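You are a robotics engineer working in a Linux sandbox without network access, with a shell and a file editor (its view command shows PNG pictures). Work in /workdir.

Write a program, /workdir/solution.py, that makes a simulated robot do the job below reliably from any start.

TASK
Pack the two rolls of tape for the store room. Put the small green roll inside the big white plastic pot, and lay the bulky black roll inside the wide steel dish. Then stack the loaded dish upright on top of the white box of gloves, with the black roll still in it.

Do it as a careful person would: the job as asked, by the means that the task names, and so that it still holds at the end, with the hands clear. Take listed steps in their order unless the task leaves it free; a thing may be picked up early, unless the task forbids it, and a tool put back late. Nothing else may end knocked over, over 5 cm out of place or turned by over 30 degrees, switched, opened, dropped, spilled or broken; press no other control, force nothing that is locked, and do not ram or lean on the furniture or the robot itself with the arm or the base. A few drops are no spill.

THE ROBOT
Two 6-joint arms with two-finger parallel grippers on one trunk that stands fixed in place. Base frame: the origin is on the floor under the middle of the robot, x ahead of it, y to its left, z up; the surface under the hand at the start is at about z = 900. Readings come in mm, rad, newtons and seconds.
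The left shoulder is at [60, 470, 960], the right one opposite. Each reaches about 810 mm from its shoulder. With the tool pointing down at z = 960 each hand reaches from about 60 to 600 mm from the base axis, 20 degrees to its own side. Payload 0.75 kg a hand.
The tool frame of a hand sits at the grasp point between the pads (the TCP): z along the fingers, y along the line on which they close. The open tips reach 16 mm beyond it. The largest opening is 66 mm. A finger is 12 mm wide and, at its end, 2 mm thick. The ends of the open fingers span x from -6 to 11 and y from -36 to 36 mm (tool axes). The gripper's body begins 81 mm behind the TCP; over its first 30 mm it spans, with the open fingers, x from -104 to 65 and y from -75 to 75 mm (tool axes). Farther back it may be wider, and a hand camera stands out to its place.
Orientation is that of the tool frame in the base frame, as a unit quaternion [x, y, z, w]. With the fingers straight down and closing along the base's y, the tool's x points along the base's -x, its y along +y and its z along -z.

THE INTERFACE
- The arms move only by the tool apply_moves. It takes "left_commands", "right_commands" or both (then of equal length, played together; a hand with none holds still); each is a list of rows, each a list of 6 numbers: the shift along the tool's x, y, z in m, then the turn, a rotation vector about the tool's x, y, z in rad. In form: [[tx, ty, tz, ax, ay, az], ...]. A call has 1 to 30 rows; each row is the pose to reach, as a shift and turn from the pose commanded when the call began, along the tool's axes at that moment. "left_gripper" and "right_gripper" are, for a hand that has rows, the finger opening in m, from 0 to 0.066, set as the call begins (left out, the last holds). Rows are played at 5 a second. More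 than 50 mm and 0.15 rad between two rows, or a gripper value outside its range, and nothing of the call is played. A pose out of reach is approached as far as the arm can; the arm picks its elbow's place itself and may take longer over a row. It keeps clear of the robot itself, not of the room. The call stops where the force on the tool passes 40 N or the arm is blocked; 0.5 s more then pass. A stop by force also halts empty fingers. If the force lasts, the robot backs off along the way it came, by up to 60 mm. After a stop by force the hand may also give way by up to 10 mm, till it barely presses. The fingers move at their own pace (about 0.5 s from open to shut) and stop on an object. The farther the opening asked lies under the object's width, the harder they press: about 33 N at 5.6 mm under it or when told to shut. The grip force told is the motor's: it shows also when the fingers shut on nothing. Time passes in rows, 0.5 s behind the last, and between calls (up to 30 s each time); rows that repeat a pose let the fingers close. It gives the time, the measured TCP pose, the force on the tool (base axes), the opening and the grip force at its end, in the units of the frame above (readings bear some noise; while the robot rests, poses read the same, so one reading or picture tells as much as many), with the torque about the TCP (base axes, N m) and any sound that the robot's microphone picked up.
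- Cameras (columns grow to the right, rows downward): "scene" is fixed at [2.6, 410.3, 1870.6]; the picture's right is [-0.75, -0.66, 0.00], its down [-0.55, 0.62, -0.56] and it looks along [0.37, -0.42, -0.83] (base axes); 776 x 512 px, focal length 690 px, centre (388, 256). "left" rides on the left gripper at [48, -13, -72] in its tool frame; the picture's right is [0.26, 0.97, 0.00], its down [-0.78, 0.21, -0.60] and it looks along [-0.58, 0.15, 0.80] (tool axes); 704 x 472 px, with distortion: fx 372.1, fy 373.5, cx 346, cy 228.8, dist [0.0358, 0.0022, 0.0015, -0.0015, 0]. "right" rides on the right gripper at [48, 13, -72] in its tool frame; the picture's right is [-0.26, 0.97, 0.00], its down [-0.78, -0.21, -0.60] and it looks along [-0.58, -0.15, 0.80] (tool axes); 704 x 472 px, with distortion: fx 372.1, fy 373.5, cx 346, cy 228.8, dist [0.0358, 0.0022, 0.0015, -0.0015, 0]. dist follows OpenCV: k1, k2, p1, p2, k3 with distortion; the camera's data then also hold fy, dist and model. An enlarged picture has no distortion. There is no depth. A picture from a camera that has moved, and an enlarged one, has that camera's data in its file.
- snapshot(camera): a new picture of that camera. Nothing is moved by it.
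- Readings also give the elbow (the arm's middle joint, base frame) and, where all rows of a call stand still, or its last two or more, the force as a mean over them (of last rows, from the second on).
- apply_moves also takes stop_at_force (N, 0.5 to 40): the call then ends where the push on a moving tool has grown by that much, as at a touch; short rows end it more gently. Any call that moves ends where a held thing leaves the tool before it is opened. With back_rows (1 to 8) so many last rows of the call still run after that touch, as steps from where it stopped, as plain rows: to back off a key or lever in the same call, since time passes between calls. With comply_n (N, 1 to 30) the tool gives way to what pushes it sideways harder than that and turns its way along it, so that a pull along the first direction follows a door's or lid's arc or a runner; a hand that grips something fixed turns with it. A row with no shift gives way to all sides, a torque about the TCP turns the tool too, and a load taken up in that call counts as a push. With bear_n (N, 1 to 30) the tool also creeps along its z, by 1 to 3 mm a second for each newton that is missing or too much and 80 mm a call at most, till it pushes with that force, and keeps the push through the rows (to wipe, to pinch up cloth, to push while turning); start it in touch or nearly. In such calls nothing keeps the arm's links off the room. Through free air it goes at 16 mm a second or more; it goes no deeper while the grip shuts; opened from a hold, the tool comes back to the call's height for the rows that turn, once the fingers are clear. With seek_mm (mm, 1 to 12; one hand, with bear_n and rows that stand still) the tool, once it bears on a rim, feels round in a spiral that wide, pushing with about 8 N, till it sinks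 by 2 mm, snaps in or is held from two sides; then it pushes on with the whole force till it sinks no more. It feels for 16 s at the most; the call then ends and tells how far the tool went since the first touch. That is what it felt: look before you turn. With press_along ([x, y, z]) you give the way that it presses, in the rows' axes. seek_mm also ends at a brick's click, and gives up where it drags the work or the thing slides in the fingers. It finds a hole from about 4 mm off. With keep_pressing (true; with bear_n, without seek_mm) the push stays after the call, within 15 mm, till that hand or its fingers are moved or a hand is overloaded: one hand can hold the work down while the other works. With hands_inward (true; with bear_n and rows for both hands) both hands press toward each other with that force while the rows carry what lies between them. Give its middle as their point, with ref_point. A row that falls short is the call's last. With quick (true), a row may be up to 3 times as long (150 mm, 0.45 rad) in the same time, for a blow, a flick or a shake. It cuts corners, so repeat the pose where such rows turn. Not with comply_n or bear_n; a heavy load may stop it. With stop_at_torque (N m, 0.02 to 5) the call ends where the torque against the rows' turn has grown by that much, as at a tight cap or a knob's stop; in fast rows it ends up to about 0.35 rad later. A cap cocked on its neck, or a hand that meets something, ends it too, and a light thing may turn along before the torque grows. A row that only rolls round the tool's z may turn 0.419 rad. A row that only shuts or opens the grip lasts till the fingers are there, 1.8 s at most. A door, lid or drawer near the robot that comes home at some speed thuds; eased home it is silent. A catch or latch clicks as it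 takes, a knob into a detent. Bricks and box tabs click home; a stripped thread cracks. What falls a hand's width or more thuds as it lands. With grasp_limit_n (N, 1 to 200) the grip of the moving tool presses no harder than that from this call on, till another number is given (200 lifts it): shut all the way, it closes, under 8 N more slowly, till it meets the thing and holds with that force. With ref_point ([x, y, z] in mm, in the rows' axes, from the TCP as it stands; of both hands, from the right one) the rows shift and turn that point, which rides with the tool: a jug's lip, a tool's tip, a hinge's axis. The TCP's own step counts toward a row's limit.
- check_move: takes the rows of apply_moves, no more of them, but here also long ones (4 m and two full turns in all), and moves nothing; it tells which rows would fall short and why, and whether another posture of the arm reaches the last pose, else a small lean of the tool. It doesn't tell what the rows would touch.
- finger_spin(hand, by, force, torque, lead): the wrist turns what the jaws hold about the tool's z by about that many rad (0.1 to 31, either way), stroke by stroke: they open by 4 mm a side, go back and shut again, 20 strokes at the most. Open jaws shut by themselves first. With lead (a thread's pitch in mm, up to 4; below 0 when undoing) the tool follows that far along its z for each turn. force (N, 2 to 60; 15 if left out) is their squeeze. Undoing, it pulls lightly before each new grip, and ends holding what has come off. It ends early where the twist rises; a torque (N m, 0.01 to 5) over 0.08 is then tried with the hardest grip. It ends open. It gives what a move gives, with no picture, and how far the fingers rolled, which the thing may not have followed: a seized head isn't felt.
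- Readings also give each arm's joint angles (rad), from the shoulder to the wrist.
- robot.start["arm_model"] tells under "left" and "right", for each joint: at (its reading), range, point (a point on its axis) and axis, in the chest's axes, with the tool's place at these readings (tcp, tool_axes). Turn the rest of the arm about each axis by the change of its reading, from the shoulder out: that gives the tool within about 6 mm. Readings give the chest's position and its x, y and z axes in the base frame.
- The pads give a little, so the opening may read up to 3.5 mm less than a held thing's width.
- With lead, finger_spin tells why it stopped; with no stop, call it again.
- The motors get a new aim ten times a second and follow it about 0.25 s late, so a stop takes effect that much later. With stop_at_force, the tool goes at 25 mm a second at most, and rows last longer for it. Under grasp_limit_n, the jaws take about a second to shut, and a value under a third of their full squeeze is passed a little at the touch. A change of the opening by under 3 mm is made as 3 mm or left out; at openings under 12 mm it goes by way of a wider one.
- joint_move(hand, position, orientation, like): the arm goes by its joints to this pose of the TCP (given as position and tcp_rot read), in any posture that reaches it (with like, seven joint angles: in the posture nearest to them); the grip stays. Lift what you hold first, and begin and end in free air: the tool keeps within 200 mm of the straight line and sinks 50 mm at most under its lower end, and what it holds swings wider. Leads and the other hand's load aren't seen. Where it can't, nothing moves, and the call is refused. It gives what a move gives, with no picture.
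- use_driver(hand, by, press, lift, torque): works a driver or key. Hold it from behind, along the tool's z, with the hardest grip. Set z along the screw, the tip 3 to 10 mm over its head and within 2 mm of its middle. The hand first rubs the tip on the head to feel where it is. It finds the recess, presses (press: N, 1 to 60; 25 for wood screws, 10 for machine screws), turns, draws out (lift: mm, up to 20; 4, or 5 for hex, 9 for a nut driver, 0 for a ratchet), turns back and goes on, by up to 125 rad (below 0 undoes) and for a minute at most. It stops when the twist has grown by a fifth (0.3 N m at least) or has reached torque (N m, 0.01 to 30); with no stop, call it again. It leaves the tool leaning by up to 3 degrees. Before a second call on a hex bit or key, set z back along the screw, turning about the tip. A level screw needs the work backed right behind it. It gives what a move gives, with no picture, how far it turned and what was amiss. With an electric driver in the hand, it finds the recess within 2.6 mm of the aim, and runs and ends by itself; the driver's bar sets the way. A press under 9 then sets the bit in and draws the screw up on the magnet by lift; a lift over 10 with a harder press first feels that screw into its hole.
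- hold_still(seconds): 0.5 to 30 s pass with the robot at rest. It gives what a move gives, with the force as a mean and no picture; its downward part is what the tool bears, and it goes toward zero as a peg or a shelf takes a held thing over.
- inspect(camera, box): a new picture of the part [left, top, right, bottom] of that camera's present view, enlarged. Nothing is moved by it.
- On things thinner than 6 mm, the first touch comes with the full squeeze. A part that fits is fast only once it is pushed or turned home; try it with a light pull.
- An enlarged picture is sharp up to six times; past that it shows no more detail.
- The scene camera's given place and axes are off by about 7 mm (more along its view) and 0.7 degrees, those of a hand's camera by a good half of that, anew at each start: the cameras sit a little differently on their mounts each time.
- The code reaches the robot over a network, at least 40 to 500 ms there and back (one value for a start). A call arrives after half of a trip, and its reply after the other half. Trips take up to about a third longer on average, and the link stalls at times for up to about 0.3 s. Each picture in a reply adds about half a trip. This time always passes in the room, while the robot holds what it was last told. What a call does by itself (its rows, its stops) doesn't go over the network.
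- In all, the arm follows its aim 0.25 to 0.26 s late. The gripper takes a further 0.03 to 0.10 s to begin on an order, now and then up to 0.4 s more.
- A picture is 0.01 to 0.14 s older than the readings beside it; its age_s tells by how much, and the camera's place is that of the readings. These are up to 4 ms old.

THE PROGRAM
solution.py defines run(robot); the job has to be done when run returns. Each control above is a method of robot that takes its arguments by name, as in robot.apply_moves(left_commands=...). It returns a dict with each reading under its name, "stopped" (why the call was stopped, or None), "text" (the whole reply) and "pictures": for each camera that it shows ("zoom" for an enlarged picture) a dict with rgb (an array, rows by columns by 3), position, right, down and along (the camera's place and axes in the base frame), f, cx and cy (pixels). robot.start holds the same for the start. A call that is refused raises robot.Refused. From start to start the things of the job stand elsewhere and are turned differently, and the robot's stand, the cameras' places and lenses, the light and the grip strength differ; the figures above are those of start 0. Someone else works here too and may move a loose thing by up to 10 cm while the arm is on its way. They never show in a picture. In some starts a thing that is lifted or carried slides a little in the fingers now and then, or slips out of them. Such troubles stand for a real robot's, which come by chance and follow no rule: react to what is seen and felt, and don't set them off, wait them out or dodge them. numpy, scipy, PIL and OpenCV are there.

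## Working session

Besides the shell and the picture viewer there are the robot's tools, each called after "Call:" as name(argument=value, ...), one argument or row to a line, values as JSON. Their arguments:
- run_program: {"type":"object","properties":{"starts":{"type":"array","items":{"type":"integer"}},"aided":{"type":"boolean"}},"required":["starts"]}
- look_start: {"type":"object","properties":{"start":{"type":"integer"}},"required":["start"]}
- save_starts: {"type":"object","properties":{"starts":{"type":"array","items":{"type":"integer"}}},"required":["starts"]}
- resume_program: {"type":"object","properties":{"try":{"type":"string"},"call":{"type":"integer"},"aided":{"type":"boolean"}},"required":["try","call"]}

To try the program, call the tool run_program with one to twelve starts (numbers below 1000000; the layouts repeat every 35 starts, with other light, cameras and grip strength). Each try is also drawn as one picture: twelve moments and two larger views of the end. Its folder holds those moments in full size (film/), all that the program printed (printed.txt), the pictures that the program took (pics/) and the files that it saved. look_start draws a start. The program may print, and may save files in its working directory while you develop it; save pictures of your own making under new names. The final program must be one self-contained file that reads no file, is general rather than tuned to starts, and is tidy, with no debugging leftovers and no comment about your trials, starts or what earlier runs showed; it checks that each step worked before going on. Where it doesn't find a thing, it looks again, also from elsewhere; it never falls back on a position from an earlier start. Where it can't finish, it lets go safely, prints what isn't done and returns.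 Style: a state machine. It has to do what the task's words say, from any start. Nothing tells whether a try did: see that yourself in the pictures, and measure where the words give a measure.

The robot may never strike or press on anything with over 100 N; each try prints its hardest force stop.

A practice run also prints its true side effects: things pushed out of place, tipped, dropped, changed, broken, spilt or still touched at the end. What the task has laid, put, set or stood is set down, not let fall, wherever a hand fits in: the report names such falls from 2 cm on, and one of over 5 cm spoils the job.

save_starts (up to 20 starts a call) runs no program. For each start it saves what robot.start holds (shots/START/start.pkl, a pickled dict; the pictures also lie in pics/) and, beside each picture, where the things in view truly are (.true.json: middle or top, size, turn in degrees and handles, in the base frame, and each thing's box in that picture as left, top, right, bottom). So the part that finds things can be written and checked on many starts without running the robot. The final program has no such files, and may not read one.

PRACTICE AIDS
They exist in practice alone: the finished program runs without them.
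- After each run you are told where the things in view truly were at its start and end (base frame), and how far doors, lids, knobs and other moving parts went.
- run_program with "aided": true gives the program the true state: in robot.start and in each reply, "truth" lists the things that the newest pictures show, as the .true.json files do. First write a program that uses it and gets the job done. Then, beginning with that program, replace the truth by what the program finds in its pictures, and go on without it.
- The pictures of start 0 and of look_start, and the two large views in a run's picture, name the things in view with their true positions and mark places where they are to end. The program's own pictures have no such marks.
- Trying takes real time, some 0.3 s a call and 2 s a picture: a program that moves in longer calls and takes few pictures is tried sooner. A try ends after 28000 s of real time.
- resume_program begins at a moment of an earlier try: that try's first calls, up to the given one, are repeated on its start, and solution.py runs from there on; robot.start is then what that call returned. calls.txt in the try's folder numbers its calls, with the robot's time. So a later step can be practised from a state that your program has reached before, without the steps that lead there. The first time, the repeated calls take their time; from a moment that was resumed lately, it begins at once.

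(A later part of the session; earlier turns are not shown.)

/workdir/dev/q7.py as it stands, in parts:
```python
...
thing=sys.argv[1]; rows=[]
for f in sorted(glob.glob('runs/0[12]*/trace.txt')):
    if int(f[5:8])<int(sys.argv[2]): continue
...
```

```bash
cd /workdir && cat src/e_plan.py
```

```text
# ----------------------------------------------------------------------------------- errands

AZIMUTHS = range(0, 360, 15)
PITCHES = (0, -12, 12, -24, 24, -36, 36, -46, 46)


@dataclass(frozen=True)
class Stance:
    """Where on a round wall the hand stands, which finger is outside, and how it leans along the wall."""
    azimuth: float
    side: int
    pitch: float


@dataclass(frozen=True)
class Grip:
    """A pinch on the wall of a round thing, with one finger inside and one outside."""
    radius: float
    height: float
    depth: float
    flare: float
    slope: float
    wall: float
    entry_gap: float
    release_gap: float
    shallowing: float = 0.0

    def shallows(self, stance):
        """How much less deep a leaning finger goes, since its broad side would wedge in a narrow bore."""
        return min(self.shallowing * max(stance.pitch, -0.3 * stance.pitch), 10)

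    def rotation(self, stance):
        outward, flare = heading(stance.azimuth), np.radians(self.flare)
        along = -np.cos(flare) * UP - np.sin(flare) * outward
        across = stance.side * (np.cos(flare) * outward - np.sin(flare) * UP)
        upright = Rot.from_matrix(np.column_stack([np.cross(across, along), across, along]))
        return upright * Rot.from_euler("y", stance.pitch, degrees=True)

    def back(self, stance):
        """The direction in which the fingers slide off the wall."""
        return unit(UP + np.tan(np.radians(self.slope)) * heading(stance.azimuth))

    def pose(self, place, stance, off=0.0):
        tilt = turn_onto(UP, place.up)
        rotation = tilt * self.rotation(stance)
        pinch = self.radius * heading(stance.azimuth) + self.height * UP + (off + self.shallows(stance)) * self.back(stance)
        return Pose(place.foot + tilt.apply(pinch) - rotation.apply(TIP - self.depth / 2 * UP), rotation)

    def holds(self, gap):
        return 0.5 * self.wall < gap < self.wall + 9


class Errand:
    """Taking a thing to a target and leaving it there.

    The landmark is what the hand looks at first.  The leeway is how far from its noted place the
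    loaded hand may see the target.  The descent lists the heights over the final pose that the
    hand feels its way through.
    """
    may_lean, speed, weight = False, 18.0, 0.0

    def stances(self, picked):
        return [replace(picked, azimuth=azimuth) for azimuth in AZIMUTHS]

    def pose(self, arm, target, stance, height):
        return self.grip.pose(Place(target.foot + (self.rest + height) * UP, UP), stance)

    def way_out(self, arm, target, stance):
        return [arm.pose.moved(self.grip.back(stance) * (self.grip.depth + 30))]

    def roll_cost(self, degrees):
        return 0.03 * abs(degrees) + (0.0 if self.may_lean else 0.8) * max(abs(degrees) - 90, 0)

    def spots(self, origin, picked):
        """The drawback, the place and the stance for each way of setting the thing down where it came from."""
        shifts = [np.zeros(3)] + [r * s for r in (40, 80) for s in SPOKES[::9] if origin.foot[2] < BENCH_Z + 30]
        return [(0.5 * np.linalg.norm(shift), Place(origin.foot + shift, UP), replace(picked, azimuth=azimuth))
                for shift in shifts for azimuth in AZIMUTHS[::2]]

    def picked_at(self, bench, place):
        """Make use of the close look that the hand has had at the thing."""

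    def arrived(self, touched, left):
        return touched and left < self.early


class GreenIntoPot(Errand):
    """The hand goes in till its body is just over the rim, which is as deep as it fits."""
    words = "putting the green roll inside the pot"
    thing, target, carried, landmark = GREEN, POT, (GREEN,), GREEN
    may_lean, leeway = True, 45
    grip = Grip(radius=24.2, height=12.5, depth=13, flare=0, slope=0, wall=13.4, entry_gap=38, release_gap=21)
    hover, descent, early = 125, (112, 102, 92, 82, 60, 40, 24, 14, 8, 4, 0), 12

    def stances(self, picked):
        return [Stance(azimuth, picked.side, pitch) for azimuth in AZIMUTHS for pitch in (0, -7, 7, -14, 14, -22, 22)]

    def pose(self, arm, target, stance, height):
        rotation = self.grip.rotation(stance)
        depth = rotation.apply(np.vstack([RAIL, CAMERA_BLOCK]))[:, 2].min()
        level = target.foot[2] + POT.height + 1.5 - depth + height
        middle = np.array([TIP[0], -9.0 * stance.side, np.interp(height, (0, 100), (-15, 12))])

        def centred(rotation):
            return Pose(np.append((target.foot - rotation.apply(middle))[:2], level), rotation)

        return centred(arm.within_reach(centred(rotation)).rotation if height else rotation)

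    def way_out(self, arm, target, stance):
        return [self.pose(arm, target, stance, height) for height in (20, 50, 85, self.hover)]

    def picked_at(self, bench, place):
        """The roll tells how high the bench is to this hand."""
        pot = bench.places[POT]
        bench.places[POT] = pot.moved((np.clip(place.foot[2], BENCH_Z - 5, BENCH_Z + 8) - pot.foot[2]) * UP)

    def arrived(self, touched, left):
        return left < self.early

    def expect(self, bench):
        """Note where the thing should be after it was let go."""

    def seems_done(self, bench):
        return False


class BlackIntoDish(Errand):
    words = "laying the black roll inside the dish"
    thing, target, carried, landmark = BLACK, DISH, (BLACK,), DISH
    rest, weight, leeway = DISH.floor, 2.0, 16
    grip = Grip(radius=47.7, height=32.0, depth=32, flare=0, slope=0, wall=18.9, entry_gap=40, release_gap=28,
                shallowing=0.3)
    hover, descent, early = 66, (50, 40, 31, 25, 19, 14, 10, 7, 4, 1, -2, -5, -8, -11, -14), 17

    def expect(self, bench):
        bench.places[BLACK] = bench.places[DISH].moved(DISH.floor * UP)

    def seems_done(self, bench):
        return bench.dish_loaded

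    def is_done(self, bench):
        if not bench.dish_loaded:
            return False
        roll, dish = bench.places[BLACK], bench.places[DISH]
        return roll.tilt < 8 and np.linalg.norm(roll.foot - dish.at(DISH.floor)) < 11


class DishOntoBox(Errand):
    """The hand flares out more than the wall does, which makes up for the sag of the loaded dish."""
    words = "stacking the loaded dish on the box of gloves"
    thing, target, carried, landmark = DISH, BOX, (DISH, BLACK), BOX
    rest, weight, speed, leeway = BOX.height, 4.5, 14.0, 26
    grip = Grip(radius=69.5, height=30.2, depth=25, flare=26, slope=19, wall=2.4, entry_gap=14, release_gap=15)
    hover, descent, early = 42, (33, 26, 20, 15, 11, 8, 5, 2, -1, -4, -7, -10, -13, -16, -19), 18

    def pose(self, arm, target, stance, height):
        """The dish lands on its far side first, and at the end of the arm's reach it goes a little nearer."""
        strain = np.clip((18 - arm.slack(super().pose(arm, target, stance, self.hover))) / 7, 0, 1)
        corner = np.sign(target.rotation.inv().apply(arm.shoulder - target.foot)) * (20, 6, 0)
        pose = super().pose(arm, target.moved(strain * target.rotation.apply(corner)), stance, height)
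        dip = np.interp(height, (15, self.hover), (5, 0)) * np.cross(heading(stance.azimuth), UP)
        return Pose(pose.position, Rot.from_rotvec(dip, degrees=True) * pose.rotation)

    def expect(self, bench):
        bench.places[DISH] = Place(bench.places[BOX].at(BOX.height), UP)
        bench.places[BLACK] = bench.places[DISH].moved(DISH.floor * UP)

    def _offset(self, bench):
        box = bench.places[BOX]
        return np.abs(box.rotation.inv().apply(bench.places[DISH].foot - box.at(BOX.height)))

    def seems_done(self, bench):
        return (self._offset(bench) < (BOX.length / 2, BOX.width / 2, 25)).all()

    def is_done(self, bench):
        return bench.dish_loaded and bench.places[DISH].tilt < 6 and (self._offset(bench) < (42, 24, 15)).all()


class PotAside(Errand):
    """A pot that leaves the hand no room at a thing is set back where it first stood, or a little beside that.

    This is done only once, and without turning the pot.
    """
    words = "setting the pot aside"
    thing, target, carried = POT, POT, (POT,)
    rest, weight, hover = 0.0, 1.0, 45
    grip = Grip(radius=60.3, height=118.0, depth=24, flare=3.5, slope=3.5, wall=2.0, entry_gap=26, release_gap=16)

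    def __init__(self):
        self.crowded = self.home = None

    def may_free(self, bench, shape):
        self.crowded = bench.places[shape].foot
        return (self.home is None and POT in bench.places
                and apart(bench.places[POT].foot, self.crowded) < POT.radius + shape.radius + 57)

    def stances(self, picked):
        return [picked]

    def picked_at(self, bench, place):
        shift = (bench.first_seen.get(POT, place).foot - place.foot) * (1, 1, 0)
        self.home = place.foot + shift * (np.linalg.norm(shift) > 25)

    def spots(self, origin, picked):
        feet = [self.home + distance * spoke for distance in (0, 18, 35) for spoke in SPOKES[::6]]
        return [(3 * max(190 - apart(foot, self.crowded), 0) + apart(foot, self.home), Place(foot, UP), picked)
                for foot in feet]


# ---------------------------------------------------------------------------------- planning

CRAMPED, IMPOSSIBLE = 110.0, 1000.0
SIGHT = unit(np.array([-0.32, 0.0, 0.95]))


def cheapest(options):
    return min(options, key=lambda option: option[0])


class Planner:
    """Chooses poses and routes of one arm by their cost in reach and in room."""

    def __init__(self, bench, arm):
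        self.bench, self.arm = bench, arm

    def cost(self, poses, points, known):
        total = 0.0
        for pose in poses:
            slack = self.arm.slack(pose)
            outline = pose.to_base(points)
            clear = min(room(outline, known).min(), pose.to_base(BODY)[:, 2].min() - BENCH_Z)
            nearby = self.bench.clutter[apart(self.bench.clutter, pose.position) < 200]
            total += (0.11 * np.clip(25 - slack, 0, 40) ** 2 + 0.06 * max(30 - clear, 0) ** 2
                      + 0.12 * max(20 - room(outline, self.bench.glass).min(), 0) ** 2
                      + 0.15 * np.maximum(20 - room(outline, nearby), 0).sum()
                      + IMPOSSIBLE * (slack < 0 or clear < 0))
        return total

    def placings(self, errand, picked, load=np.zeros((0, 3))):
        """The cost, the stance and the hand's roll for each way of leaving a thing that was picked in a stance."""
        target = self.bench.places[errand.target]
        points = np.vstack([hand_points(errand.grip.release_gap), load])
        known = self.bench.columns(without=(errand.target, errand.thing, BLACK))
        stances = errand.stances(picked)
        lowest = errand.pose(self.arm, target, stances[0], 0).position[2]

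        def option(stance):
            low = errand.pose(self.arm, target, stance, 0)
            if self.arm.slack(low) < 0:
                return 3 * IMPOSSIBLE, stance, 0.0
            high = errand.pose(self.arm, target, stance, errand.hover)
            return self.cost([low, high], points, known) + 1.5 * (low.position[2] - lowest), stance, self.arm.roll(low)

        return [option(stance) for stance in stances]

    def placing(self, errand, picked, load):
        """The cost and the stance for leaving what the hand holds."""
        now = self.arm.roll(self.arm.pose)
        return cheapest((cost + errand.roll_cost(roll - now), stance)
                        for cost, stance, roll in self.placings(errand, picked, load))

    def picking(self, errand):
        """The cost of an errand, the stance for picking its thing and the stance for leaving it."""
        grip, place = errand.grip, self.bench.places[errand.thing]
        nested = errand.thing in (BLACK, DISH) and self.bench.dish_loaded
        known = self.bench.columns(without=(BLACK, DISH) if nested else (errand.thing,))
        narrow, wide = hand_points(grip.entry_gap), hand_points(OPEN)

        def option(stance):
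            low, hover = grip.pose(place, stance), grip.pose(place, stance, grip.depth + 30)
            if self.arm.slack(low) < 0:
                return 3 * IMPOSSIBLE, stance, 0.0
            higher = self.arm.within_reach(hover.moved(60 * UP))
            cost = self.cost([low], narrow, known) + self.cost([hover, higher], wide, known)
            likeness = sum(max(1 - low.turn_to(failed) / 50 - apart(low.position, failed.position) / 80, 0)
                           for failed in self.bench.failed_grasps)
            return cost + 0.012 * stance.pitch ** 2 + grip.shallows(stance) + 50 * likeness, stance, self.arm.roll(low)

        best = (np.inf, None, None)
        for pitch, side in product(PITCHES, (1, -1)):
            picks = [option(Stance(azimuth, side, pitch)) for azimuth in AZIMUTHS]
            price, stance, _ = cheapest(picks)
            if price < best[0]:
                pairs = product(picks, self.placings(errand, stance))
                best = cheapest([best, *((a[0] + b[0] + errand.roll_cost(b[2] - a[2]), a[1], b[1]) for a, b in pairs)])
        return best

    def viewpoints(self, shape, like):
        """Poses from which the hand's camera has a clear view of a thing, first those turned like a given one."""
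        top = self.bench.places[shape].at(shape.height)
        known = self.bench.columns(without=(BLACK, DISH, BOX) if shape in (BLACK, DISH, BOX) else (shape,))
        upright = turn_onto(like.apply(UP), -UP) * like

        def option(turn, lean):
            rotation = self.arm.leaned(yaw(turn) * upright, top, lean)
            sight = rotation.apply(SIGHT)
            pose = Pose(top - sight * max(175, (CRUISE_Z - top[2]) / max(-sight[2], 0.4)), rotation)
            ray = np.linspace(top, pose.to_base(self.arm.camera.origin), 12)[2:]
            return (self.cost([pose], BODY, known) + np.maximum(30 - room(ray, known), 0).max()
                    + 0.05 * abs(turn) + 0.15 * lean + 0.4 * max(angle_between(sight, -UP) - 20, 0)), pose

        options = [cheapest(option(turn, lean) for lean in range(0, 50, 8)) for turn in range(-135, 181, 45)]
        return [pose for cost, pose in sorted(options, key=lambda option: option[0]) if cost < IMPOSSIBLE]

    def glance(self, errand, stance, load, view, share):
        """A pose near the hover from which a share of the target shows, in a view masked like the present one."""
        target, here = self.bench.places[errand.target], self.arm.pose
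        hover = errand.pose(self.arm, target, stance, errand.hover)
        outline = target.to_base(np.vstack([edge.points for edge in errand.target.edges(1000 * UP)]))
        points, known = np.vstack([hand_points(errand.grip.wall), load]), self.bench.columns()

        def option(shift):
            pose = hover.moved(shift)
            shown = view.sees(view.project(here.to_base(pose.to_tool(outline)))).mean()
            return 140 * max(share - shown, 0) + 0.1 * np.linalg.norm(shift) + self.cost([pose], points, known), pose

        asides = [np.zeros(3)] + [distance * s for distance in (25, 50, 75, 105) for s in SPOKES[::6]]
        return cheapest(option(aside + rise * UP) for aside in asides for rise in (0, 30))[1]

    def route(self, errand, goal, load):
        """Waypoints that take a load to a goal as low and as straight as there is room for."""
        start, points = self.arm.pose, np.vstack([hand_points(errand.grip.wall), load])
        known = self.bench.columns(without=(errand.thing,))
        middle = self.arm.between(start, goal, 2, errand.may_lean)[0]
        aside = np.cross(UP, heading(bearing(goal.position - start.position)))

        def reachable(pose):
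            return self.arm.within_reach(pose) if errand.may_lean else pose

        options = []
        for rise, detour, stay_high in product((0, 30, 60, 90, 120), (0, -70, 70, -140, 140), (False, True)):
            height = max(start.position[2], goal.position[2]) + rise
            bias = 0.25 * rise + 0.06 * abs(detour)
            if (stay_high and not rise) or (options and bias > min(option[0] for option in options)):
                continue
            waypoints = [reachable(p.raised_to(height)) for p in (start, middle.moved(detour * aside), goal)]
            waypoints = waypoints[:2 + stay_high] + [goal]
            poses = [p for a, b in zip([start] + waypoints, waypoints)
                     for p in self.arm.line(a, b, 25.0, 20.0, errand.may_lean)]
            options.append((0.3 * self.cost(poses, points, known) + bias, waypoints))
        cost, waypoints = cheapest(options)
        if cost > IMPOSSIBLE:
            raise Trouble(f"there is no free way for the {errand.thing.name}")
        return waypoints

    def free_spot(self, errand, origin, picked, load):
        """A place at or near the origin where a load can be set down, and the stance for that."""
        points, known = np.vstack([hand_points(errand.grip.release_gap), load]), self.bench.columns()
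        known = known[known[:, 3] > origin.foot[2] + 12]

        def option(drawback, spot, stance):
            poses = [errand.grip.pose(spot.moved(height * UP), stance) for height in (0, 45)]
            towards_edge = max(min(origin.foot[0], 320) - spot.foot[0], 0)
            return self.cost(poses, points, known) + drawback + 2 * towards_edge, spot, stance

        return cheapest(option(*way) for way in errand.spots(origin, picked))[1:]

    def parking(self):
        """A pose beside the work area where the arm hides least from the scene camera."""
        turns = [yaw(self.arm.side * swing) for swing in (0, 40, 80)]
        poses = [Pose(self.arm.shoulder + turn.apply([240.0, 0, 200]), turn * DOWN) for turn in turns]
        return min(poses, key=lambda pose: self.bench.hidden_by(self.arm, pose))
```

```bash
cd /workdir && cat src/f_job.py; cat dev/trace.py; cat dev/build.sh
```

```text
# ----------------------------------------------------------------------------- state machine

class State(Enum):
    SURVEY = auto()
    SEARCH = auto()
    PREVIEW = auto()
    PICK = auto()
    CARRY = auto()
    AIM = auto()
    SET_DOWN = auto()
    CHECK = auto()
    RECOVER = auto()
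    PUT_BACK = auto()
    ABANDON = auto()
    FINISH = auto()
    END = auto()


LOOKOUTS = [(x, y) for y in (260, 60, 430) for x in (340, 480)]
TRIES_FOR_AN_ERRAND = 8


class Job:
    """Works through the errands in their order.  Each state's method returns the next state."""

    def __init__(self, robot):
        self.link = Link(robot)
        self.arms = [Arm(self.link, name) for name in ("left", "right")]
        self.bench = Bench(self.link, self.arms)
        self.errands = [GreenIntoPot(), BlackIntoDish(), DishOntoBox()]
        self.pot_aside = PotAside()
        self.done = set()
        self.setbacks = {errand: 0 for errand in (*self.errands, self.pot_aside)}
        self.errand, self.arm = self.errands[0], self.arms[0]
        self.stance = self.load = self.origin = self.doubted = None

    def run(self):
        state = State.SURVEY
        while state is not State.END:
            try:
                state = getattr(self, state.name.lower())()
            except Trouble as trouble:
                print(f"While {self.errand.words}: {trouble}.")
                self.setbacks[self.errand] += 1
                if self.setbacks[self.errand] < TRIES_FOR_AN_ERRAND + 4:
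                    state = State.RECOVER
                else:
                    state = State.END if state is State.ABANDON else State.ABANDON
        missing = [errand.words for errand in self.errands if errand not in self.done]
        print("Not done: " + "; ".join(missing) + "." if missing else "All done.")

    @property
    def planner(self):
        return Planner(self.bench, self.arm)

    # The states.

    def survey(self):
        """Clear the scene camera's view, see where everything is, and take up the first errand left."""
        _, black, dish = self.errands
        self.park()
        self.bench.refresh(self.loose_things())
        self.bench.map_clutter()
        if not self.bench.dish_loaded:
            self.done -= {black, dish}
        left = [e for e in self.errands if e not in self.done and self.setbacks[e] < TRIES_FOR_AN_ERRAND]
        if not left or (left[0] is dish and black not in self.done):
            return State.END
        self.errand = left[0]
        if not {self.errand.thing, self.errand.target} <= set(self.bench.places):
            return State.SEARCH
        self.arm = min(self.arms, key=lambda arm: Planner(self.bench, arm).picking(self.errand)[0])
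        return State.PREVIEW

    def search(self):
        """Look with the hands for what the scene camera has not found."""
        errand, places = self.errand, self.bench.places
        arms = sorted(self.arms, key=lambda arm: apart(arm.shoulder, places[errand.target].foot)
                      if errand.target in places else 0)
        self.arm = arms[0]
        if errand.target is POT and POT in places and self.see_green_in_pot():
            self.done.add(errand)
            return State.SURVEY
        for self.arm in arms:
            for x, y in LOOKOUTS:
                self.arm.travel(self.arm.within_reach(Pose(np.array([x, y * self.arm.side, CRUISE_Z + 110]), DOWN)))
                view = self.arm.view()
                for shape in {errand.thing, errand.target} - set(places):
                    self.discover(view, shape)
                if {errand.thing, errand.target} <= set(places):
                    return State.SURVEY
            self.park()
        self.setbacks[errand] += 2
        raise Trouble("a thing is nowhere to be seen")

    def preview(self):
        """Measure a landmark with the empty hand, and bring the scene camera into line with that hand."""
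        errand = self.errand
        _, picking, leaving = self.planner.picking(errand)
        for shape, stance in ((errand.thing, picking), (errand.target, leaving)):
            if shape is errand.landmark or (shape is errand.target and not self.scene_vouches_for(shape)):
                self.bench.pair(shape, self.look_at(shape, errand.grip.rotation(stance)))
        return State.CHECK if errand.seems_done(self.bench) else State.PICK

    def pick(self):
        """Look from afar and from close by, pinch the thing's wall, and lift it a little."""
        arm, errand, grip = self.arm, self.errand, self.errand.grip
        _, self.stance, _ = self.planner.picking(errand)
        place = self.look_at(errand.thing, grip.rotation(self.stance))
        self.bench.refresh([shape for shape in self.loose_things() if shape not in errand.carried])
        self.require(errand.target)
        cost, self.stance, _ = self.planner.picking(errand)
        if cost > CRAMPED and self.can_make_room():
            self.errand = self.pot_aside
            return State.PICK
        if cost > IMPOSSIBLE:
            raise Trouble(f"the {errand.thing.name} is out of reach")
        self.bench.failed_grasps.append(grip.pose(place, self.stance))
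        arm.travel(grip.pose(place, self.stance, grip.depth + 30))
        place = self.measure(errand.thing, 14)
        if place is None:
            raise Trouble(f"the {errand.thing.name} is no longer under the hand")

        entry = grip.pose(place, self.stance, grip.depth + 14)
        arm.move(entry, step=6.0, gap=grip.entry_gap)
        arm.settle(entry)
        place = place.moved(self.last_look(errand.carried[-1]))
        *way_in, pinch = (grip.pose(place, self.stance, off) for off in (grip.depth + 3, grip.depth - 6, 7, 0))
        if not arm.feel_way([*way_in, pinch], grip.back(self.stance)):
            arm.settle(pinch)
        elif arm.pose.position[2] > pinch.position[2] + 8:
            raise Trouble(f"a finger has met the top of the {errand.thing.name}")
        arm.set_gap(0.0)
        if not grip.holds(arm.gap):
            raise Trouble(f"the fingers have not closed on the wall of the {errand.thing.name}")

        self.origin, self.bench.failed_grasps = place, []
        errand.picked_at(self.bench, place)
        self.load = np.vstack([pinch.to_tool(self.bench.places[s].to_base(s.hull)) for s in errand.carried])
        self.bench.forget(*errand.carried)
        arm.move(pinch.moved(38 * UP), step=6.0, lean=errand.may_lean)
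        self.require_hold()
        return State.PUT_BACK if errand is self.pot_aside else State.CARRY

    def carry(self):
        """Bring the load to the target, so far aside that the hand's camera can see past it."""
        errand = self.errand
        self.watch_with_load(self.loose_things())
        cost, self.stance = self.planner.placing(errand, self.stance, self.load)
        if cost > IMPOSSIBLE:
            raise Trouble(f"the {errand.target.name} is out of reach")
        self.step_aside(0.33)
        return State.AIM

    def aim(self):
        """Make sure that the target has stayed in its place, and line the load up with it.

        If neither camera sees it, the load is put back for a clear look, but only once for the same place.
        """
        errand, places = self.errand, self.bench.places
        before = places[errand.target]
        seen = self.see_target()
        if not seen:
            self.step_aside(0.6)
            seen = self.see_target()
        if not seen and not (self.doubted and apart(self.doubted.foot, before.foot) < 20):
            self.doubted = before
            raise Trouble(f"the {errand.target.name} is not seen under the hand")
        if apart(before.foot, places[errand.target].foot) > 20:
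            self.setbacks[errand] += 1
            return State.CARRY if self.setbacks[errand] < TRIES_FOR_AN_ERRAND else State.RECOVER
        hover = errand.pose(self.arm, places[errand.target], self.stance, errand.hover)
        self.convey(hover)
        self.arm.settle(hover)
        return State.SET_DOWN

    def set_down(self):
        """Lower the load till it is borne, let go, and draw the fingers out."""
        arm, errand, target = self.arm, self.errand, self.bench.places[self.errand.target]
        over, final = (errand.pose(arm, target, self.stance, height) for height in (errand.hover, 0))
        descent = [errand.pose(arm, target, self.stance, height) for height in errand.descent]
        touched = arm.feel_way(descent, UP, errand.weight)
        self.require_hold()
        if not (errand.arrived(touched, arm.pose.position[2] - final.position[2]) or touched and self.see_roll_seated()):
            arm.move(over, step=8.0, lean=errand.may_lean)
            raise Trouble(f"the {errand.thing.name} has not come to rest at the height expected")
        self.let_go(errand.way_out(arm, target, self.stance))
        errand.expect(self.bench)
        return State.CHECK

    def check(self):
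        """See with the hand's camera that the thing lies where it belongs."""
        errand = self.errand
        if self.see_green_in_pot() if errand.target is POT else self.see_dish_in_order() or self.see_dish_in_order():
            self.done.add(errand)
            return State.FINISH if len(self.done) == len(self.errands) else State.SURVEY
        if errand.seems_done(self.bench):
            self.setbacks[errand] += 1
            return State.PICK if self.setbacks[errand] < TRIES_FOR_AN_ERRAND else State.SURVEY
        raise Trouble(f"the {errand.thing.name} is not where it belongs")

    def recover(self):
        """After a trouble, set down what the hand still holds, or free the empty hand, and begin anew."""
        arm, grip = self.arm, self.errand.grip
        self.link.call("hold_still", seconds=1.5)
        if self.load is not None and grip.holds(arm.gap):
            return State.PUT_BACK
        self.load = None
        if self.stance and arm.pose.position[2] < CRUISE_Z - 20:
            arm.set_gap(max(arm.gap + 6, grip.release_gap))
            arm.move(arm.pose.moved(40 * grip.back(self.stance)), step=8.0, lean=True)
        return State.SURVEY

    def put_back(self):
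        """Return the load to a free spot at or near the place where it was picked."""
        arm, errand, grip = self.arm, self.errand, self.errand.grip
        spot, self.stance = self.planner.free_spot(errand, self.origin, self.stance, self.load)
        self.convey(grip.pose(spot.moved(45 * UP), self.stance))
        arm.feel_way([grip.pose(spot.moved(h * UP), self.stance) for h in range(30, -19, -4)], UP, errand.weight)
        self.let_go([arm.pose.moved(grip.back(self.stance) * (grip.depth + 30))])
        return State.SURVEY

    def abandon(self):
        """Out of tries, lower what the hand holds till it is borne, and let go."""
        if self.load is not None:
            here = self.arm.pose
            drop = here.to_base(self.load)[:, 2].min() - BENCH_Z
            self.arm.feel_way([here.moved(-h * UP) for h in np.arange(5, drop + 15, 5)], UP, self.errand.weight)
            self.let_go([self.arm.pose.moved(50 * UP)])
        return State.FINISH

    def finish(self):
        self.park()
        return State.END

    # Moving.

    def park(self):
        for arm in self.arms:
            pose = Planner(self.bench, arm).parking()
            if np.linalg.norm(arm.pose.position - pose.position) > 30:
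                arm.travel(pose)

    def convey(self, goal):
        waypoints = self.planner.route(self.errand, goal, self.load)
        self.arm.move(*waypoints, step=self.errand.speed, turn_step=5.0, lean=self.errand.may_lean)
        self.require_hold()

    def step_aside(self, share):
        """Take the load to where the hand's camera sees a share of the target."""
        self.convey(self.planner.glance(self.errand, self.stance, self.load, self.view_past_load(), share))

    def let_go(self, way_out):
        self.arm.set_gap(max(self.errand.grip.release_gap, self.arm.gap + 6))
        self.load = None
        self.arm.move(*way_out, step=8.0)

    # Checking.

    def require(self, *shapes):
        for shape in shapes:
            if shape not in self.bench.places:
                raise Trouble(f"the {shape.name} is no longer where it was")

    def can_make_room(self):
        aside = self.pot_aside
        return self.errand is not aside and self.setbacks[aside] < 3 and aside.may_free(self.bench, self.errand.thing)

    def require_hold(self):
        if not self.errand.grip.holds(self.arm.gap):
            raise Trouble(f"the {self.errand.thing.name} has slipped from the fingers")

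    # Looking.

    def loose_things(self):
        """What the scene camera can be expected to see."""
        hidden = list(self.errand.carried) if self.load is not None else []
        hidden += [GREEN] if self.errands[0] in self.done else []
        return [shape for shape in (BLACK, DISH, BOX, POT, GREEN) if shape not in hidden]

    def scene_vouches_for(self, shape):
        return self.bench.paired and shape in self.bench.refresh([shape])

    def look_at(self, shape, like):
        """Measure a thing from above; where that fails, from another side and over a wider span."""
        self.require(shape)
        place = None
        for pose, span in zip(self.planner.viewpoints(shape, like), (50, 110, 110)):
            self.arm.travel(pose)
            place = self.measure(shape, span)
            if place and self.arm.camera.measured:
                break
        if place is None:
            self.bench.doubt(shape)
            raise Trouble(f"the {self.arm.name} hand does not see the {shape.name} where it was")
        if not len(self.bench.glass):
            self.bench.map_glass(self.arm.view())
        return place

    def measure(self, shape, span):
        """Fit a thing in a picture of the empty hand, and level the arm by it; gives None if it is not there.

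        A loaded dish is found by way of its roll.
        """
        arm, places = self.arm, self.bench.places
        view = arm.view()
        first = BLACK if shape is DISH and self.bench.dish_loaded else shape
        fits = {first: self.spot(view, first, places[first], span)}
        if fits[first] is None:
            return None
        if first is not shape:
            fits[DISH] = self.dish_round(view, fits[BLACK], span)
            if fits[DISH] is None:
                return None
        clear = fits[first].quality > 0.65 and fits[first].seen > 0.4
        if clear and fits[first].tilt < (4.5 if arm.levelled and first is not shape else 9.0):
            turn = arm.level_by(fits[first].up)
            fits = {s: fit.swung(turn, arm.pose.position) for s, fit in fits.items()}
        places.update(fits)
        return places[shape]

    def last_look(self, shape):
        """From just over a thing, how far it lies from its noted place."""
        place, view = self.bench.places[shape], self.arm.view()
        view = view.without(self.bench.in_front_of(shape, place, view.origin), 2)
        fit = refine(view, BLACK_FACE if shape is BLACK else shape, place, 5.0, 0.7)
        if fit.seen > 0.15 and (fit.outline < 0.4 or apart(fit.foot, place.foot) > 7):
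            raise Trouble(f"the {shape.name} has moved under the hand")
        return (fit.at(shape.height) - place.at(shape.height)) * (fit.outline > 0.85 and fit.seen > 0.3)

    def spot(self, view, shape, near, span):
        view = view.without(self.bench.in_front_of(shape, near, view.origin), 2)
        place = self.arm.find(view, self.bench.looks_of(shape), near, span)
        return place if place and place.quality > 0.5 and place.seen * place.quality > 0.13 else None

    def dish_round(self, view, roll, span):
        """The dish in which a roll has just been seen."""
        places, view = self.bench.places, view.without([roll.to_base(BLACK.hull)], 2)
        offset = (places[DISH].foot - places[BLACK].foot) * (1, 1, 0) if span < 20 else np.zeros(3)
        near = replace(roll, foot=roll.at(-DISH.floor) + offset)
        fit = locate(view, DISH, near, 4 if span < 20 else 8, 1.0, 0.5)
        if fit and fit.quality > 0.6 and fit.seen > 0.15:
            return fit
        return near if span < 20 else self.spot(view, DISH, replace(near, up=UP), 30)

    def discover(self, view, shape):
        for candidate in survey(view, shape):
            place = self.spot(view, shape, candidate, 30)
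            if place and place.quality > 0.65 and place.seen > 0.5:
                turn = turn_onto(place.up, UP) if place.tilt < 9 else Rot.identity()
                self.bench.places[shape] = place.swung(turn, self.arm.pose.position)
                return

    def view_past_load(self):
        view = self.arm.view().without([self.arm.pose.to_base(self.load)], 4)
        view.credit_for_hidden = 0.9
        return view

    def see_target(self):
        """Tells whether the loaded hand, or else the scene camera, sees the target.

        The pot shows well enough past the load to improve the aim.
        """
        shape, places = self.errand.target, self.bench.places
        aim = places[shape]
        fit = locate(self.view_past_load(), shape, aim, 28, 4.0, 1.0, aim.turn + np.array(shape.turn_play))
        off = apart(fit.foot, aim.foot) if fit and fit.seen > 0.1 else np.inf
        if off < self.errand.leeway and fit.quality > (0.38 if off < 15 else 0.53):
            if shape is POT:
                places[shape] = aim.moved((fit.at(POT.height) - aim.foot) * (1, 1, 0))
            return True
        return shape in self.watch_with_load([shape])

    def see_green_in_pot(self):
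        pot = self.bench.places[POT]
        floor = pot.to_base(np.vstack([ring(radius, POT.floor + GREEN.height) for radius in range(10, 50, 5)]))
        for pose in self.planner.viewpoints(POT, self.arm.pose.rotation)[:3]:
            self.arm.travel(pose)
            view = self.arm.view()
            pixels = view.project(floor)
            if ((view.sample(view.tones["green"], pixels) > 0.12) & view.sees(pixels)).mean() > 0.06:
                return True
        return False

    def see_dish_in_order(self):
        self.look_at(DISH, self.arm.pose.rotation)
        return self.errand.is_done(self.bench)

    def see_roll_seated(self):
        """Tells whether the hand sees the black roll flat and at its final height, though the load has slid."""
        errand = self.errand
        if BLACK not in errand.carried:
            return False
        height = self.bench.places[errand.target].foot[2] + errand.rest + DISH.floor * (errand.thing is DISH)
        middle = self.arm.pose.to_base(self.load).mean(axis=0)
        fit = locate(self.arm.view(), BLACK_FACE, Place(np.append(middle[:2], height), UP), 16, 8.0, 4.0)
        return bool(fit and fit.quality > 0.55 and fit.seen > 0.15 and fit.tilt < 7 and fit.foot[2] < height + 10)

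    def watch_with_load(self, shapes):
        """Refresh the places with the scene camera; gives the things seen."""
        target, places = self.errand.target, self.bench.places
        before = places[target]
        seen = self.bench.refresh(shapes, [self.arm.pose.to_base(self.load)])
        self.require(target)
        if places[target] is not before and places[target].seen < 0.6:
            raise Trouble(f"the {target.name} has been moved and is half hidden")
        return seen


def run(robot):
    Job(robot).run()


# ---- development tracing
import sys as _sys
np.set_printoptions(suppress=True,precision=1,linewidth=200)
_NAMES={'beaker':'beaker','green roll':'insulating tape','pot':'waste water pot','black roll':'duct tape','dish':'steel parts dish','box of gloves':'box of nitrile gloves'}
_S={'n':0,'truth':{}}
def _fmt(p): return 'None' if not p else '%s tilt%.1f q%.2f o%.2f s%.2f'%(p.foot,p.tilt,p.quality,p.outline,p.seen)
def _wrap(cls,name,before=None,after=None):
    f=getattr(cls,name)
    def g(self,*a,**k):
        if before: before(self,*a,**k)
        r=f(self,*a,**k)
        if after: after(self,r,*a,**k)
        return r
    setattr(cls,name,g)
def _call(self,r,control,**k):
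    _S['n']+=1
    for t in r.get('truth',[]) or []: _S['truth'][t['name']]=t
    for h in ('left','right'):
        if h+'_commands' in k:
            e=np.degrees(r[h+'_joint angles'][3]); f=np.linalg.norm(r[h+'_ft_force']); _S.setdefault(h,[]).append((e,f))
            if e<45 or f>32: print('   [%d] elbow %.0f F %.0f'%(_S['n'],e,f))
    if r.get('stopped'): print('   STOP',r['stopped'])
    for l in r['text'].splitlines():
        if 'sound' in l.lower() or 'thud' in l.lower(): print('   SOUND',l[:150])
_wrap(Link,'call',after=_call)
def _tr(shape):
    t=_S['truth'].get(_NAMES[shape.name])
    return '' if not t else ' TRUE %s z%s t%s'%(t['centre'][:2],t['foot_top_z'][0],t['tilt'])
for _st in State:
    if _st is not State.END:
        _wrap(Job,_st.name.lower(),before=lambda s,_st=_st:print('[%d] t%.0f %s %s %s'%(_S['n'],s.link.readings['t'],_st.name,s.errand.thing.name,s.arm.name),s.stance if _st.name in('CARRY','SET_DOWN') else ''))
_wrap(Arm,'find',after=lambda s,r,v,sh,near,span:print('   [%d] hand'%_S['n'],sh.name,_fmt(r),'near',near.foot,_tr(sh)))
_wrap(Bench,'_note',before=lambda s,sh,f:print('   scene',sh.name,_fmt(f),_tr(sh)) if (sh not in s.in_scene or apart(f.foot,s.in_scene[sh].foot)>6) else None)
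_wrap(Bench,'_search',after=lambda s,r,robot,sh,known:print('   [%d] search'%_S['n'],sh.name,'none') if r is None else None)
_wrap(Bench,'map_glass',after=lambda s,r,v:print('   glass',s.glass,_S['truth'].get('beaker',{}).get('centre')))
_wrap(Planner,'picking',after=lambda s,r,e:print('   plan %.0f'%r[0],r[1]) if _sys._getframe(2).f_code.co_name=='pick' else None)
_wrap(Bench,'pair',after=lambda s,r,sh,p:print('   shift',s.shift))
_ofit=Bench._fit
def _fit(self,view,robot,shape,near,span):
    r=_ofit(self,view,robot,shape,near,span)
    if view is not self.scene and (not r or r.quality<.72): print('   [%d] zoom'%_S['n'],shape.name,_fmt(r))
    return r
Bench._fit=_fit
_oloc=locate
def locate(view,shape,near,span,*a):
    r=_oloc(view,shape,near,span,*a)
    if 0:
        import pickle; pickle.dump(dict(rgb=view.rgb.astype(np.uint8),usable=view.usable.astype(bool),origin=view.origin,axes=view.axes,focal=view.focal,centre=view.centre,dist=view.dist,white=view.white,name=shape.name,foot=near.foot,turn=near.turn),open('confirm%d.pkl'%_S['n'],'wb'))
    if shape is not BEAKER and a[:2] in ((4.0,1.0),(1.0,0.5),(8.0,4.0)): print('   [%d] confirm'%_S['n'],shape.name,_fmt(r),'aim',near.foot,span,_tr(shape))
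    return r
_ofeel=Arm.feel_way
def _feel(self,poses,back,limit=0.0):
    log=[];mv=self.move;last=[0]
    def m(p,**k):
        last[0]=p;mv(p,**k);log.append('%.0f:%.1f/%.0f'%(p.position[2],(self.pose.position-p.position)@back,self._read('ft_force')@back))
        if limit>4 and 'truth' in self.link.robot.start:
            self.link.call('snapshot',camera='scene'); t=_S['truth'][_NAMES['dish']]; log[-1]+='(%d,t%d)'%(t['centre'][2]-21,t['tilt'])
    self.move=m
    try: r=_ofeel(self,poses,back,limit)
    finally: del self.move
    print('   feel',r,' '.join(log),'xy',(self.pose.position-last[0].position)[:2]);return r
Arm.feel_way=_feel
_wrap(Arm,'set_gap',after=lambda s,r,g:print('   gap %.1f grip %.0f'%(s.gap,s._read('grip_force')),s.pose.position))
def _hold(self):
    if 'truth' in self.link.robot.start: self.link.call('snapshot',camera='scene')
    print('   hold gap %.1f'%self.arm.gap,self.arm.pose.position,_tr(self.errand.thing),_tr(self.errand.target))
_wrap(Job,'require_hold',before=_hold)
_oref=refine
def refine(view,shape,start,h,t,*a,**k):
    r=_oref(view,shape,start,h,t,*a,**k)
    if _sys._getframe(1).f_code.co_name=='last_look': print('   [%d] last'%_S['n'],shape.name,_fmt(r),'d',r.foot-start.foot)
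    return r
_wrap(Planner,'glance',after=lambda s,r,e,st,l,v,sh:print('   glance',r.position-e.pose(s.arm,s.bench.places[e.target],st,e.hover).position))
_orun=run
def run(robot):
    import io,contextlib
    buf=io.StringIO()
    try:
        with contextlib.redirect_stdout(buf): _orun(robot)
    finally:
        for h in ('left','right'):
            if h in _S:
                a=np.array(_S[h]); buf.write('  %s: min elbow %.0f maxF %.0f F*sin p90 %.1f max %.1f\n'%(h,a[:,0].min(),a[:,1].max(),*np.percentile(a[:,1]*np.sin(np.radians(a[:,0]/2)),[90,100])))
        open('trace.txt','w').write(buf.getvalue())
        print('\n'.join(l for l in buf.getvalue().splitlines() if l[:1] not in ' ['))
#!/bin/bash
cd /workdir; cat src/[a-f]_*.py > solution.py; [ "$1" = clean ] || cat dev/trace.py >> solution.py; python -c "import ast;ast.parse(open('solution.py').read())"; wc -l solution.py
```

```bash
cd /workdir && grep -H "^While" runs/0{1[3-9],2}*/trace.txt | sed 's/runs\///; s/\/trace.txt//' | cut -c1-190; cat dev/inj_black.py dev/inj_pot.py; cat dev/sub.py
```

```text
013_start1:While putting the green roll inside the pot: apply_moves was refused: row 27 steps farther than a row can; nothing moved.
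013_start1:While putting the green roll inside the pot: apply_moves was refused: row 24 steps farther than a row can; nothing moved.
013_start1:While putting the green roll inside the pot: apply_moves was refused: row 15 steps farther than a row can; nothing moved.
013_start1:While putting the green roll inside the pot: apply_moves was refused: row 15 steps farther than a row can; nothing moved.
013_start1:While putting the green roll inside the pot: apply_moves was refused: row 15 steps farther than a row can; nothing moved.
013_start1:While putting the green roll inside the pot: apply_moves was refused: row 15 steps farther than a row can; nothing moved.
013_start1:While putting the green roll inside the pot: apply_moves was refused: row 6 steps farther than a row can; nothing moved.
013_start1:While putting the green roll inside the pot: apply_moves was refused: row 15 steps farther than a row can; nothing moved.
013_start10:While putting the green roll inside the pot: the green roll has not come to rest at the height expected.
013_start10:While putting the green roll inside the pot: the green roll has not come to rest at the height expected.
013_start10:While putting the green roll inside the pot: the green roll has not come to rest at the height expected.
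013_start10:While putting the green roll inside the pot: the green roll has not come to rest at the height expected.
013_start10:While putting the green roll inside the pot: the green roll has not come to rest at the height expected.
013_start10:While putting the green roll inside the pot: the green roll has not come to rest at the height expected.
013_start10:While putting the green roll inside the pot: the green roll has not come to rest at the height expected.
013_start10:While putting the green roll inside the pot: the green roll has not come to rest at the height expected.
013_start32:While putting the green roll inside the pot: the pot is not seen under the hand.
013_start32:While putting the green roll inside the pot: the green roll has not come to rest at the height expected.
013_start32:While putting the green roll inside the pot: the green roll has not come to rest at the height expected.
013_start32:While putting the green roll inside the pot: the green roll has not come to rest at the height expected.
013_start32:While putting the green roll inside the pot: the green roll has not come to rest at the height expected.
013_start32:While putting the green roll inside the pot: the green roll has not come to rest at the height expected.
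013_start32:While putting the green roll inside the pot: the green roll has not come to rest at the height expected.
013_start32:While putting the green roll inside the pot: the green roll has not come to rest at the height expected.
013_start32:While laying the black roll inside the dish: the black roll has not come to rest at the height expected.
013_start32:While laying the black roll inside the dish: the right hand does not see the dish where it was.
013_start32:While laying the black roll inside the dish: the right hand does not see the dish where it was.
013_start32:While laying the black roll inside the dish: the right hand does not see the dish where it was.
013_start32:While laying the black roll inside the dish: the right hand does not see the dish where it was.
013_start32:While laying the black roll inside the dish: the right hand does not see the dish where it was.
013_start32:While stacking the loaded dish on the box of gloves: the dish is no longer under the hand.
013_start32:While stacking the loaded dish on the box of gloves: the right hand does not see the box of gloves where it was.
013_start32:While stacking the loaded dish on the box of gloves: the right hand does not see the box of gloves where it was.
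013_start32:While stacking the loaded dish on the box of gloves: the right hand does not see the box of gloves where it was.
013_start32:While stacking the loaded dish on the box of gloves: the right arm was stopped: stopped in row 10 (right hand): the held thing left the tool; the commanded pose is now the measur
013_start32:While stacking the loaded dish on the box of gloves: the right hand does not see the box of gloves where it was.
013_start32:While stacking the loaded dish on the box of gloves: the right hand does not see the box of gloves where it was.
013_start32:While stacking the loaded dish on the box of gloves: the right hand does not see the box of gloves where it was.
013_start9:While putting the green roll inside the pot: the green roll has not come to rest at the height expected.
013_start9:While putting the green roll inside the pot: apply_moves was refused: row 27 steps farther than a row can; nothing moved.
013_start9:While putting the green roll inside the pot: apply_moves was refused: row 1 steps farther than a row can; nothing moved.
013_start9:While putting the green roll inside the pot: apply_moves was refused: row 20 steps farther than a row can; nothing moved.
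013_start9:While putting the green roll inside the pot: apply_moves was refused: row 20 steps farther than a row can; nothing moved.
013_start9:While putting the green roll inside the pot: apply_moves was refused: row 19 steps farther than a row can; nothing moved.
013_start9:While putting the green roll inside the pot: apply_moves was refused: row 20 steps farther than a row can; nothing moved.
013_start9:While putting the green roll inside the pot: apply_moves was refused: row 15 steps farther than a row can; nothing moved.
013_start9:While putting the green roll inside the pot: apply_moves was refused: row 20 steps farther than a row can; nothing moved.
013_start9:While putting the green roll inside the pot: apply_moves was refused: row 19 steps farther than a row can; nothing moved.
013_start9:While putting the green roll inside the pot: apply_moves was refused: row 19 steps farther than a row can; nothing moved.
013_start9:While putting the green roll inside the pot: apply_moves was refused: row 19 steps farther than a row can; nothing moved.
013_start9:While putting the green roll inside the pot: apply_moves was refused: row 19 steps farther than a row can; nothing moved.
013_start9:While putting the green roll inside the pot: apply_moves was refused: row 19 steps farther than a row can; nothing moved.
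013_start9:While putting the green roll inside the pot: apply_moves was refused: row 19 steps farther than a row can; nothing moved.
013_start9:While putting the green roll inside the pot: apply_moves was refused: row 19 steps farther than a row can; nothing moved.
015_start1:While putting the green roll inside the pot: the green roll is not where it belongs.
015_start1:While putting the green roll inside the pot: a thing is nowhere to be seen.
015_start1:While putting the green roll inside the pot: a thing is nowhere to be seen.
015_start1:While putting the green roll inside the pot: a thing is nowhere to be seen.
015_start1:While putting the green roll inside the pot: a thing is nowhere to be seen.
015_start1:While putting the green roll inside the pot: a thing is nowhere to be seen.
015_start1:While putting the green roll inside the pot: a thing is nowhere to be seen.
015_start1:While putting the green roll inside the pot: a thing is nowhere to be seen.
015_start1:While laying the black roll inside the dish: the black roll is no longer under the hand.
015_start10:While laying the black roll inside the dish: the black roll is no longer under the hand.
015_start32:While putting the green roll inside the pot: the green roll is no longer under the hand.
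015_start9:While putting the green roll inside the pot: the green roll is not where it belongs.
015_start9:While putting the green roll inside the pot: a thing is nowhere to be seen.
015_start9:While putting the green roll inside the pot: a thing is nowhere to be seen.
015_start9:While putting the green roll inside the pot: a thing is nowhere to be seen.
015_start9:While putting the green roll inside the pot: a thing is nowhere to be seen.
015_start9:While putting the green roll inside the pot: a thing is nowhere to be seen.
015_start9:While putting the green roll inside the pot: a thing is nowhere to be seen.
015_start9:While putting the green roll inside the pot: a thing is nowhere to be seen.
016_start12:While laying the black roll inside the dish: the black roll has not come to rest at the height expected.
016_start34:While putting the green roll inside the pot: the green roll has not come to rest at the height expected.
016_start8:While laying the black roll inside the dish: the black roll is no longer under the hand.
016_start8:While laying the black roll inside the dish: the fingers have not closed on the wall of the black roll.
016_start8:While stacking the loaded dish on the box of gloves: the dish is no longer under the hand.
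016_start8:While stacking the loaded dish on the box of gloves: the box of gloves is not seen under the hand.
017_start51:While laying the black roll inside the dish: the dish is not seen under the hand.
017_start51:While stacking the loaded dish on the box of gloves: the left hand does not see the dish where it was.
017_start51:While laying the black roll inside the dish: a thing is nowhere to be seen.
017_start51:While laying the black roll inside the dish: a thing is nowhere to be seen.
017_start51:While laying the black roll inside the dish: a thing is nowhere to be seen.
017_start51:While laying the black roll inside the dish: a thing is nowhere to be seen.
017_start51:While laying the black roll inside the dish: a thing is nowhere to be seen.
017_start51:While laying the black roll inside the dish: a thing is nowhere to be seen.
017_start51:While laying the black roll inside the dish: a thing is nowhere to be seen.
017_start52:While laying the black roll inside the dish: the dish is not seen under the hand.
017_start52:While stacking the loaded dish on the box of gloves: the left arm was stopped: stopped in row 6 (left hand): the held thing left the tool; the commanded pose is now the measured 
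017_start63:While laying the black roll inside the dish: the dish is out of reach.
017_start63:While laying the black roll inside the dish: the black roll is no longer under the hand.
018_start57:While putting the green roll inside the pot: the green roll is no longer under the hand.
018_start57:While stacking the loaded dish on the box of gloves: the box of gloves is not seen under the hand.
018_start64:While laying the black roll inside the dish: the black roll is no longer under the hand.
019_start46:While laying the black roll inside the dish: the black roll is no longer under the hand.
019_start54:While stacking the loaded dish on the box of gloves: the right arm was stopped: stopped in row 8 (right hand): the held thing left the tool; the commanded pose is now the measure
019_start55:While stacking the loaded dish on the box of gloves: the black roll has moved under the hand.
019_start55:While stacking the loaded dish on the box of gloves: the black roll has moved under the hand.
019_start55:While stacking the loaded dish on the box of gloves: the black roll has moved under the hand.
020_start1001:While laying the black roll inside the dish: the black roll is no longer under the hand.
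020_start1203:While stacking the loaded dish on the box of gloves: the right arm was stopped: stopped in row 7 (right hand): the held thing left the tool; the commanded pose is now the measu
020_start1304:While stacking the loaded dish on the box of gloves: the right arm was stopped: stopped in row 7 (right hand): the held thing left the tool; the commanded pose is now the measu
020_start1506:While putting the green roll inside the pot: the green roll is no longer under the hand.
020_start1506:While putting the green roll inside the pot: the left arm was stopped: stopped in row 5 (left hand): the force on the tool passed its limit at 40 N (the readings are from after
020_start1506:While putting the green roll inside the pot: the left arm was stopped: stopped in row 8 (left hand): the force on the tool passed its limit at 40 N (the readings are from after
020_start1506:While putting the green roll inside the pot: a finger has met the top of the green roll.
020_start1506:While putting the green roll inside the pot: a finger has met the top of the green roll.
020_start1506:While putting the green roll inside the pot: a finger has met the top of the green roll.
020_start1506:While putting the green roll inside the pot: a finger has met the top of the green roll.
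020_start1506:While putting the green roll inside the pot: a finger has met the top of the green roll.
020_start2011:While putting the green roll inside the pot: the pot has been moved and is half hidden.
023_start16:While setting the pot a little aside: the pot is no longer under the hand.
025_start3033:While putting the green roll inside the pot: the green roll is no longer under the hand.
025_start3035:While laying the black roll inside the dish: the black roll has not come to rest at the height expected.
025_start3035:While laying the black roll inside the dish: the black roll has not come to rest at the height expected.
025_start3035:While laying the black roll inside the dish: the black roll has not come to rest at the height expected.

_oi=Job.__init__
def _init(self,robot):
    _oi(self,robot); self.done.add(self.errands[0])
Job.__init__=_init
_oc=Job.check
def _chk(self):
    r=_oc(self); return State.FINISH if r is State.SURVEY else r
Job.check=_chk
Grip.shallows_cost=0

CRAMPED=-1
_omf=PotAside.may_free
def _mf(self,bench,shape):
    _omf(self,bench,shape); return self.home is None and POT in bench.places and POT in bench.first_seen and apart(bench.places[POT].foot,bench.first_seen[POT].foot)>40
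PotAside.may_free=_mf
def sub(path,a,b,n=1):
    path='/workdir/'+path; s=open(path).read(); assert s.count(a)>=1,(path,a); open(path,'w').write(s.replace(a,b,n))
H,V,A,B,P,J,T='src/a_head.py','src/b_vision.py','src/c_arm.py','src/d_bench.py','src/e_plan.py','src/f_job.py','dev/trace.py'
```

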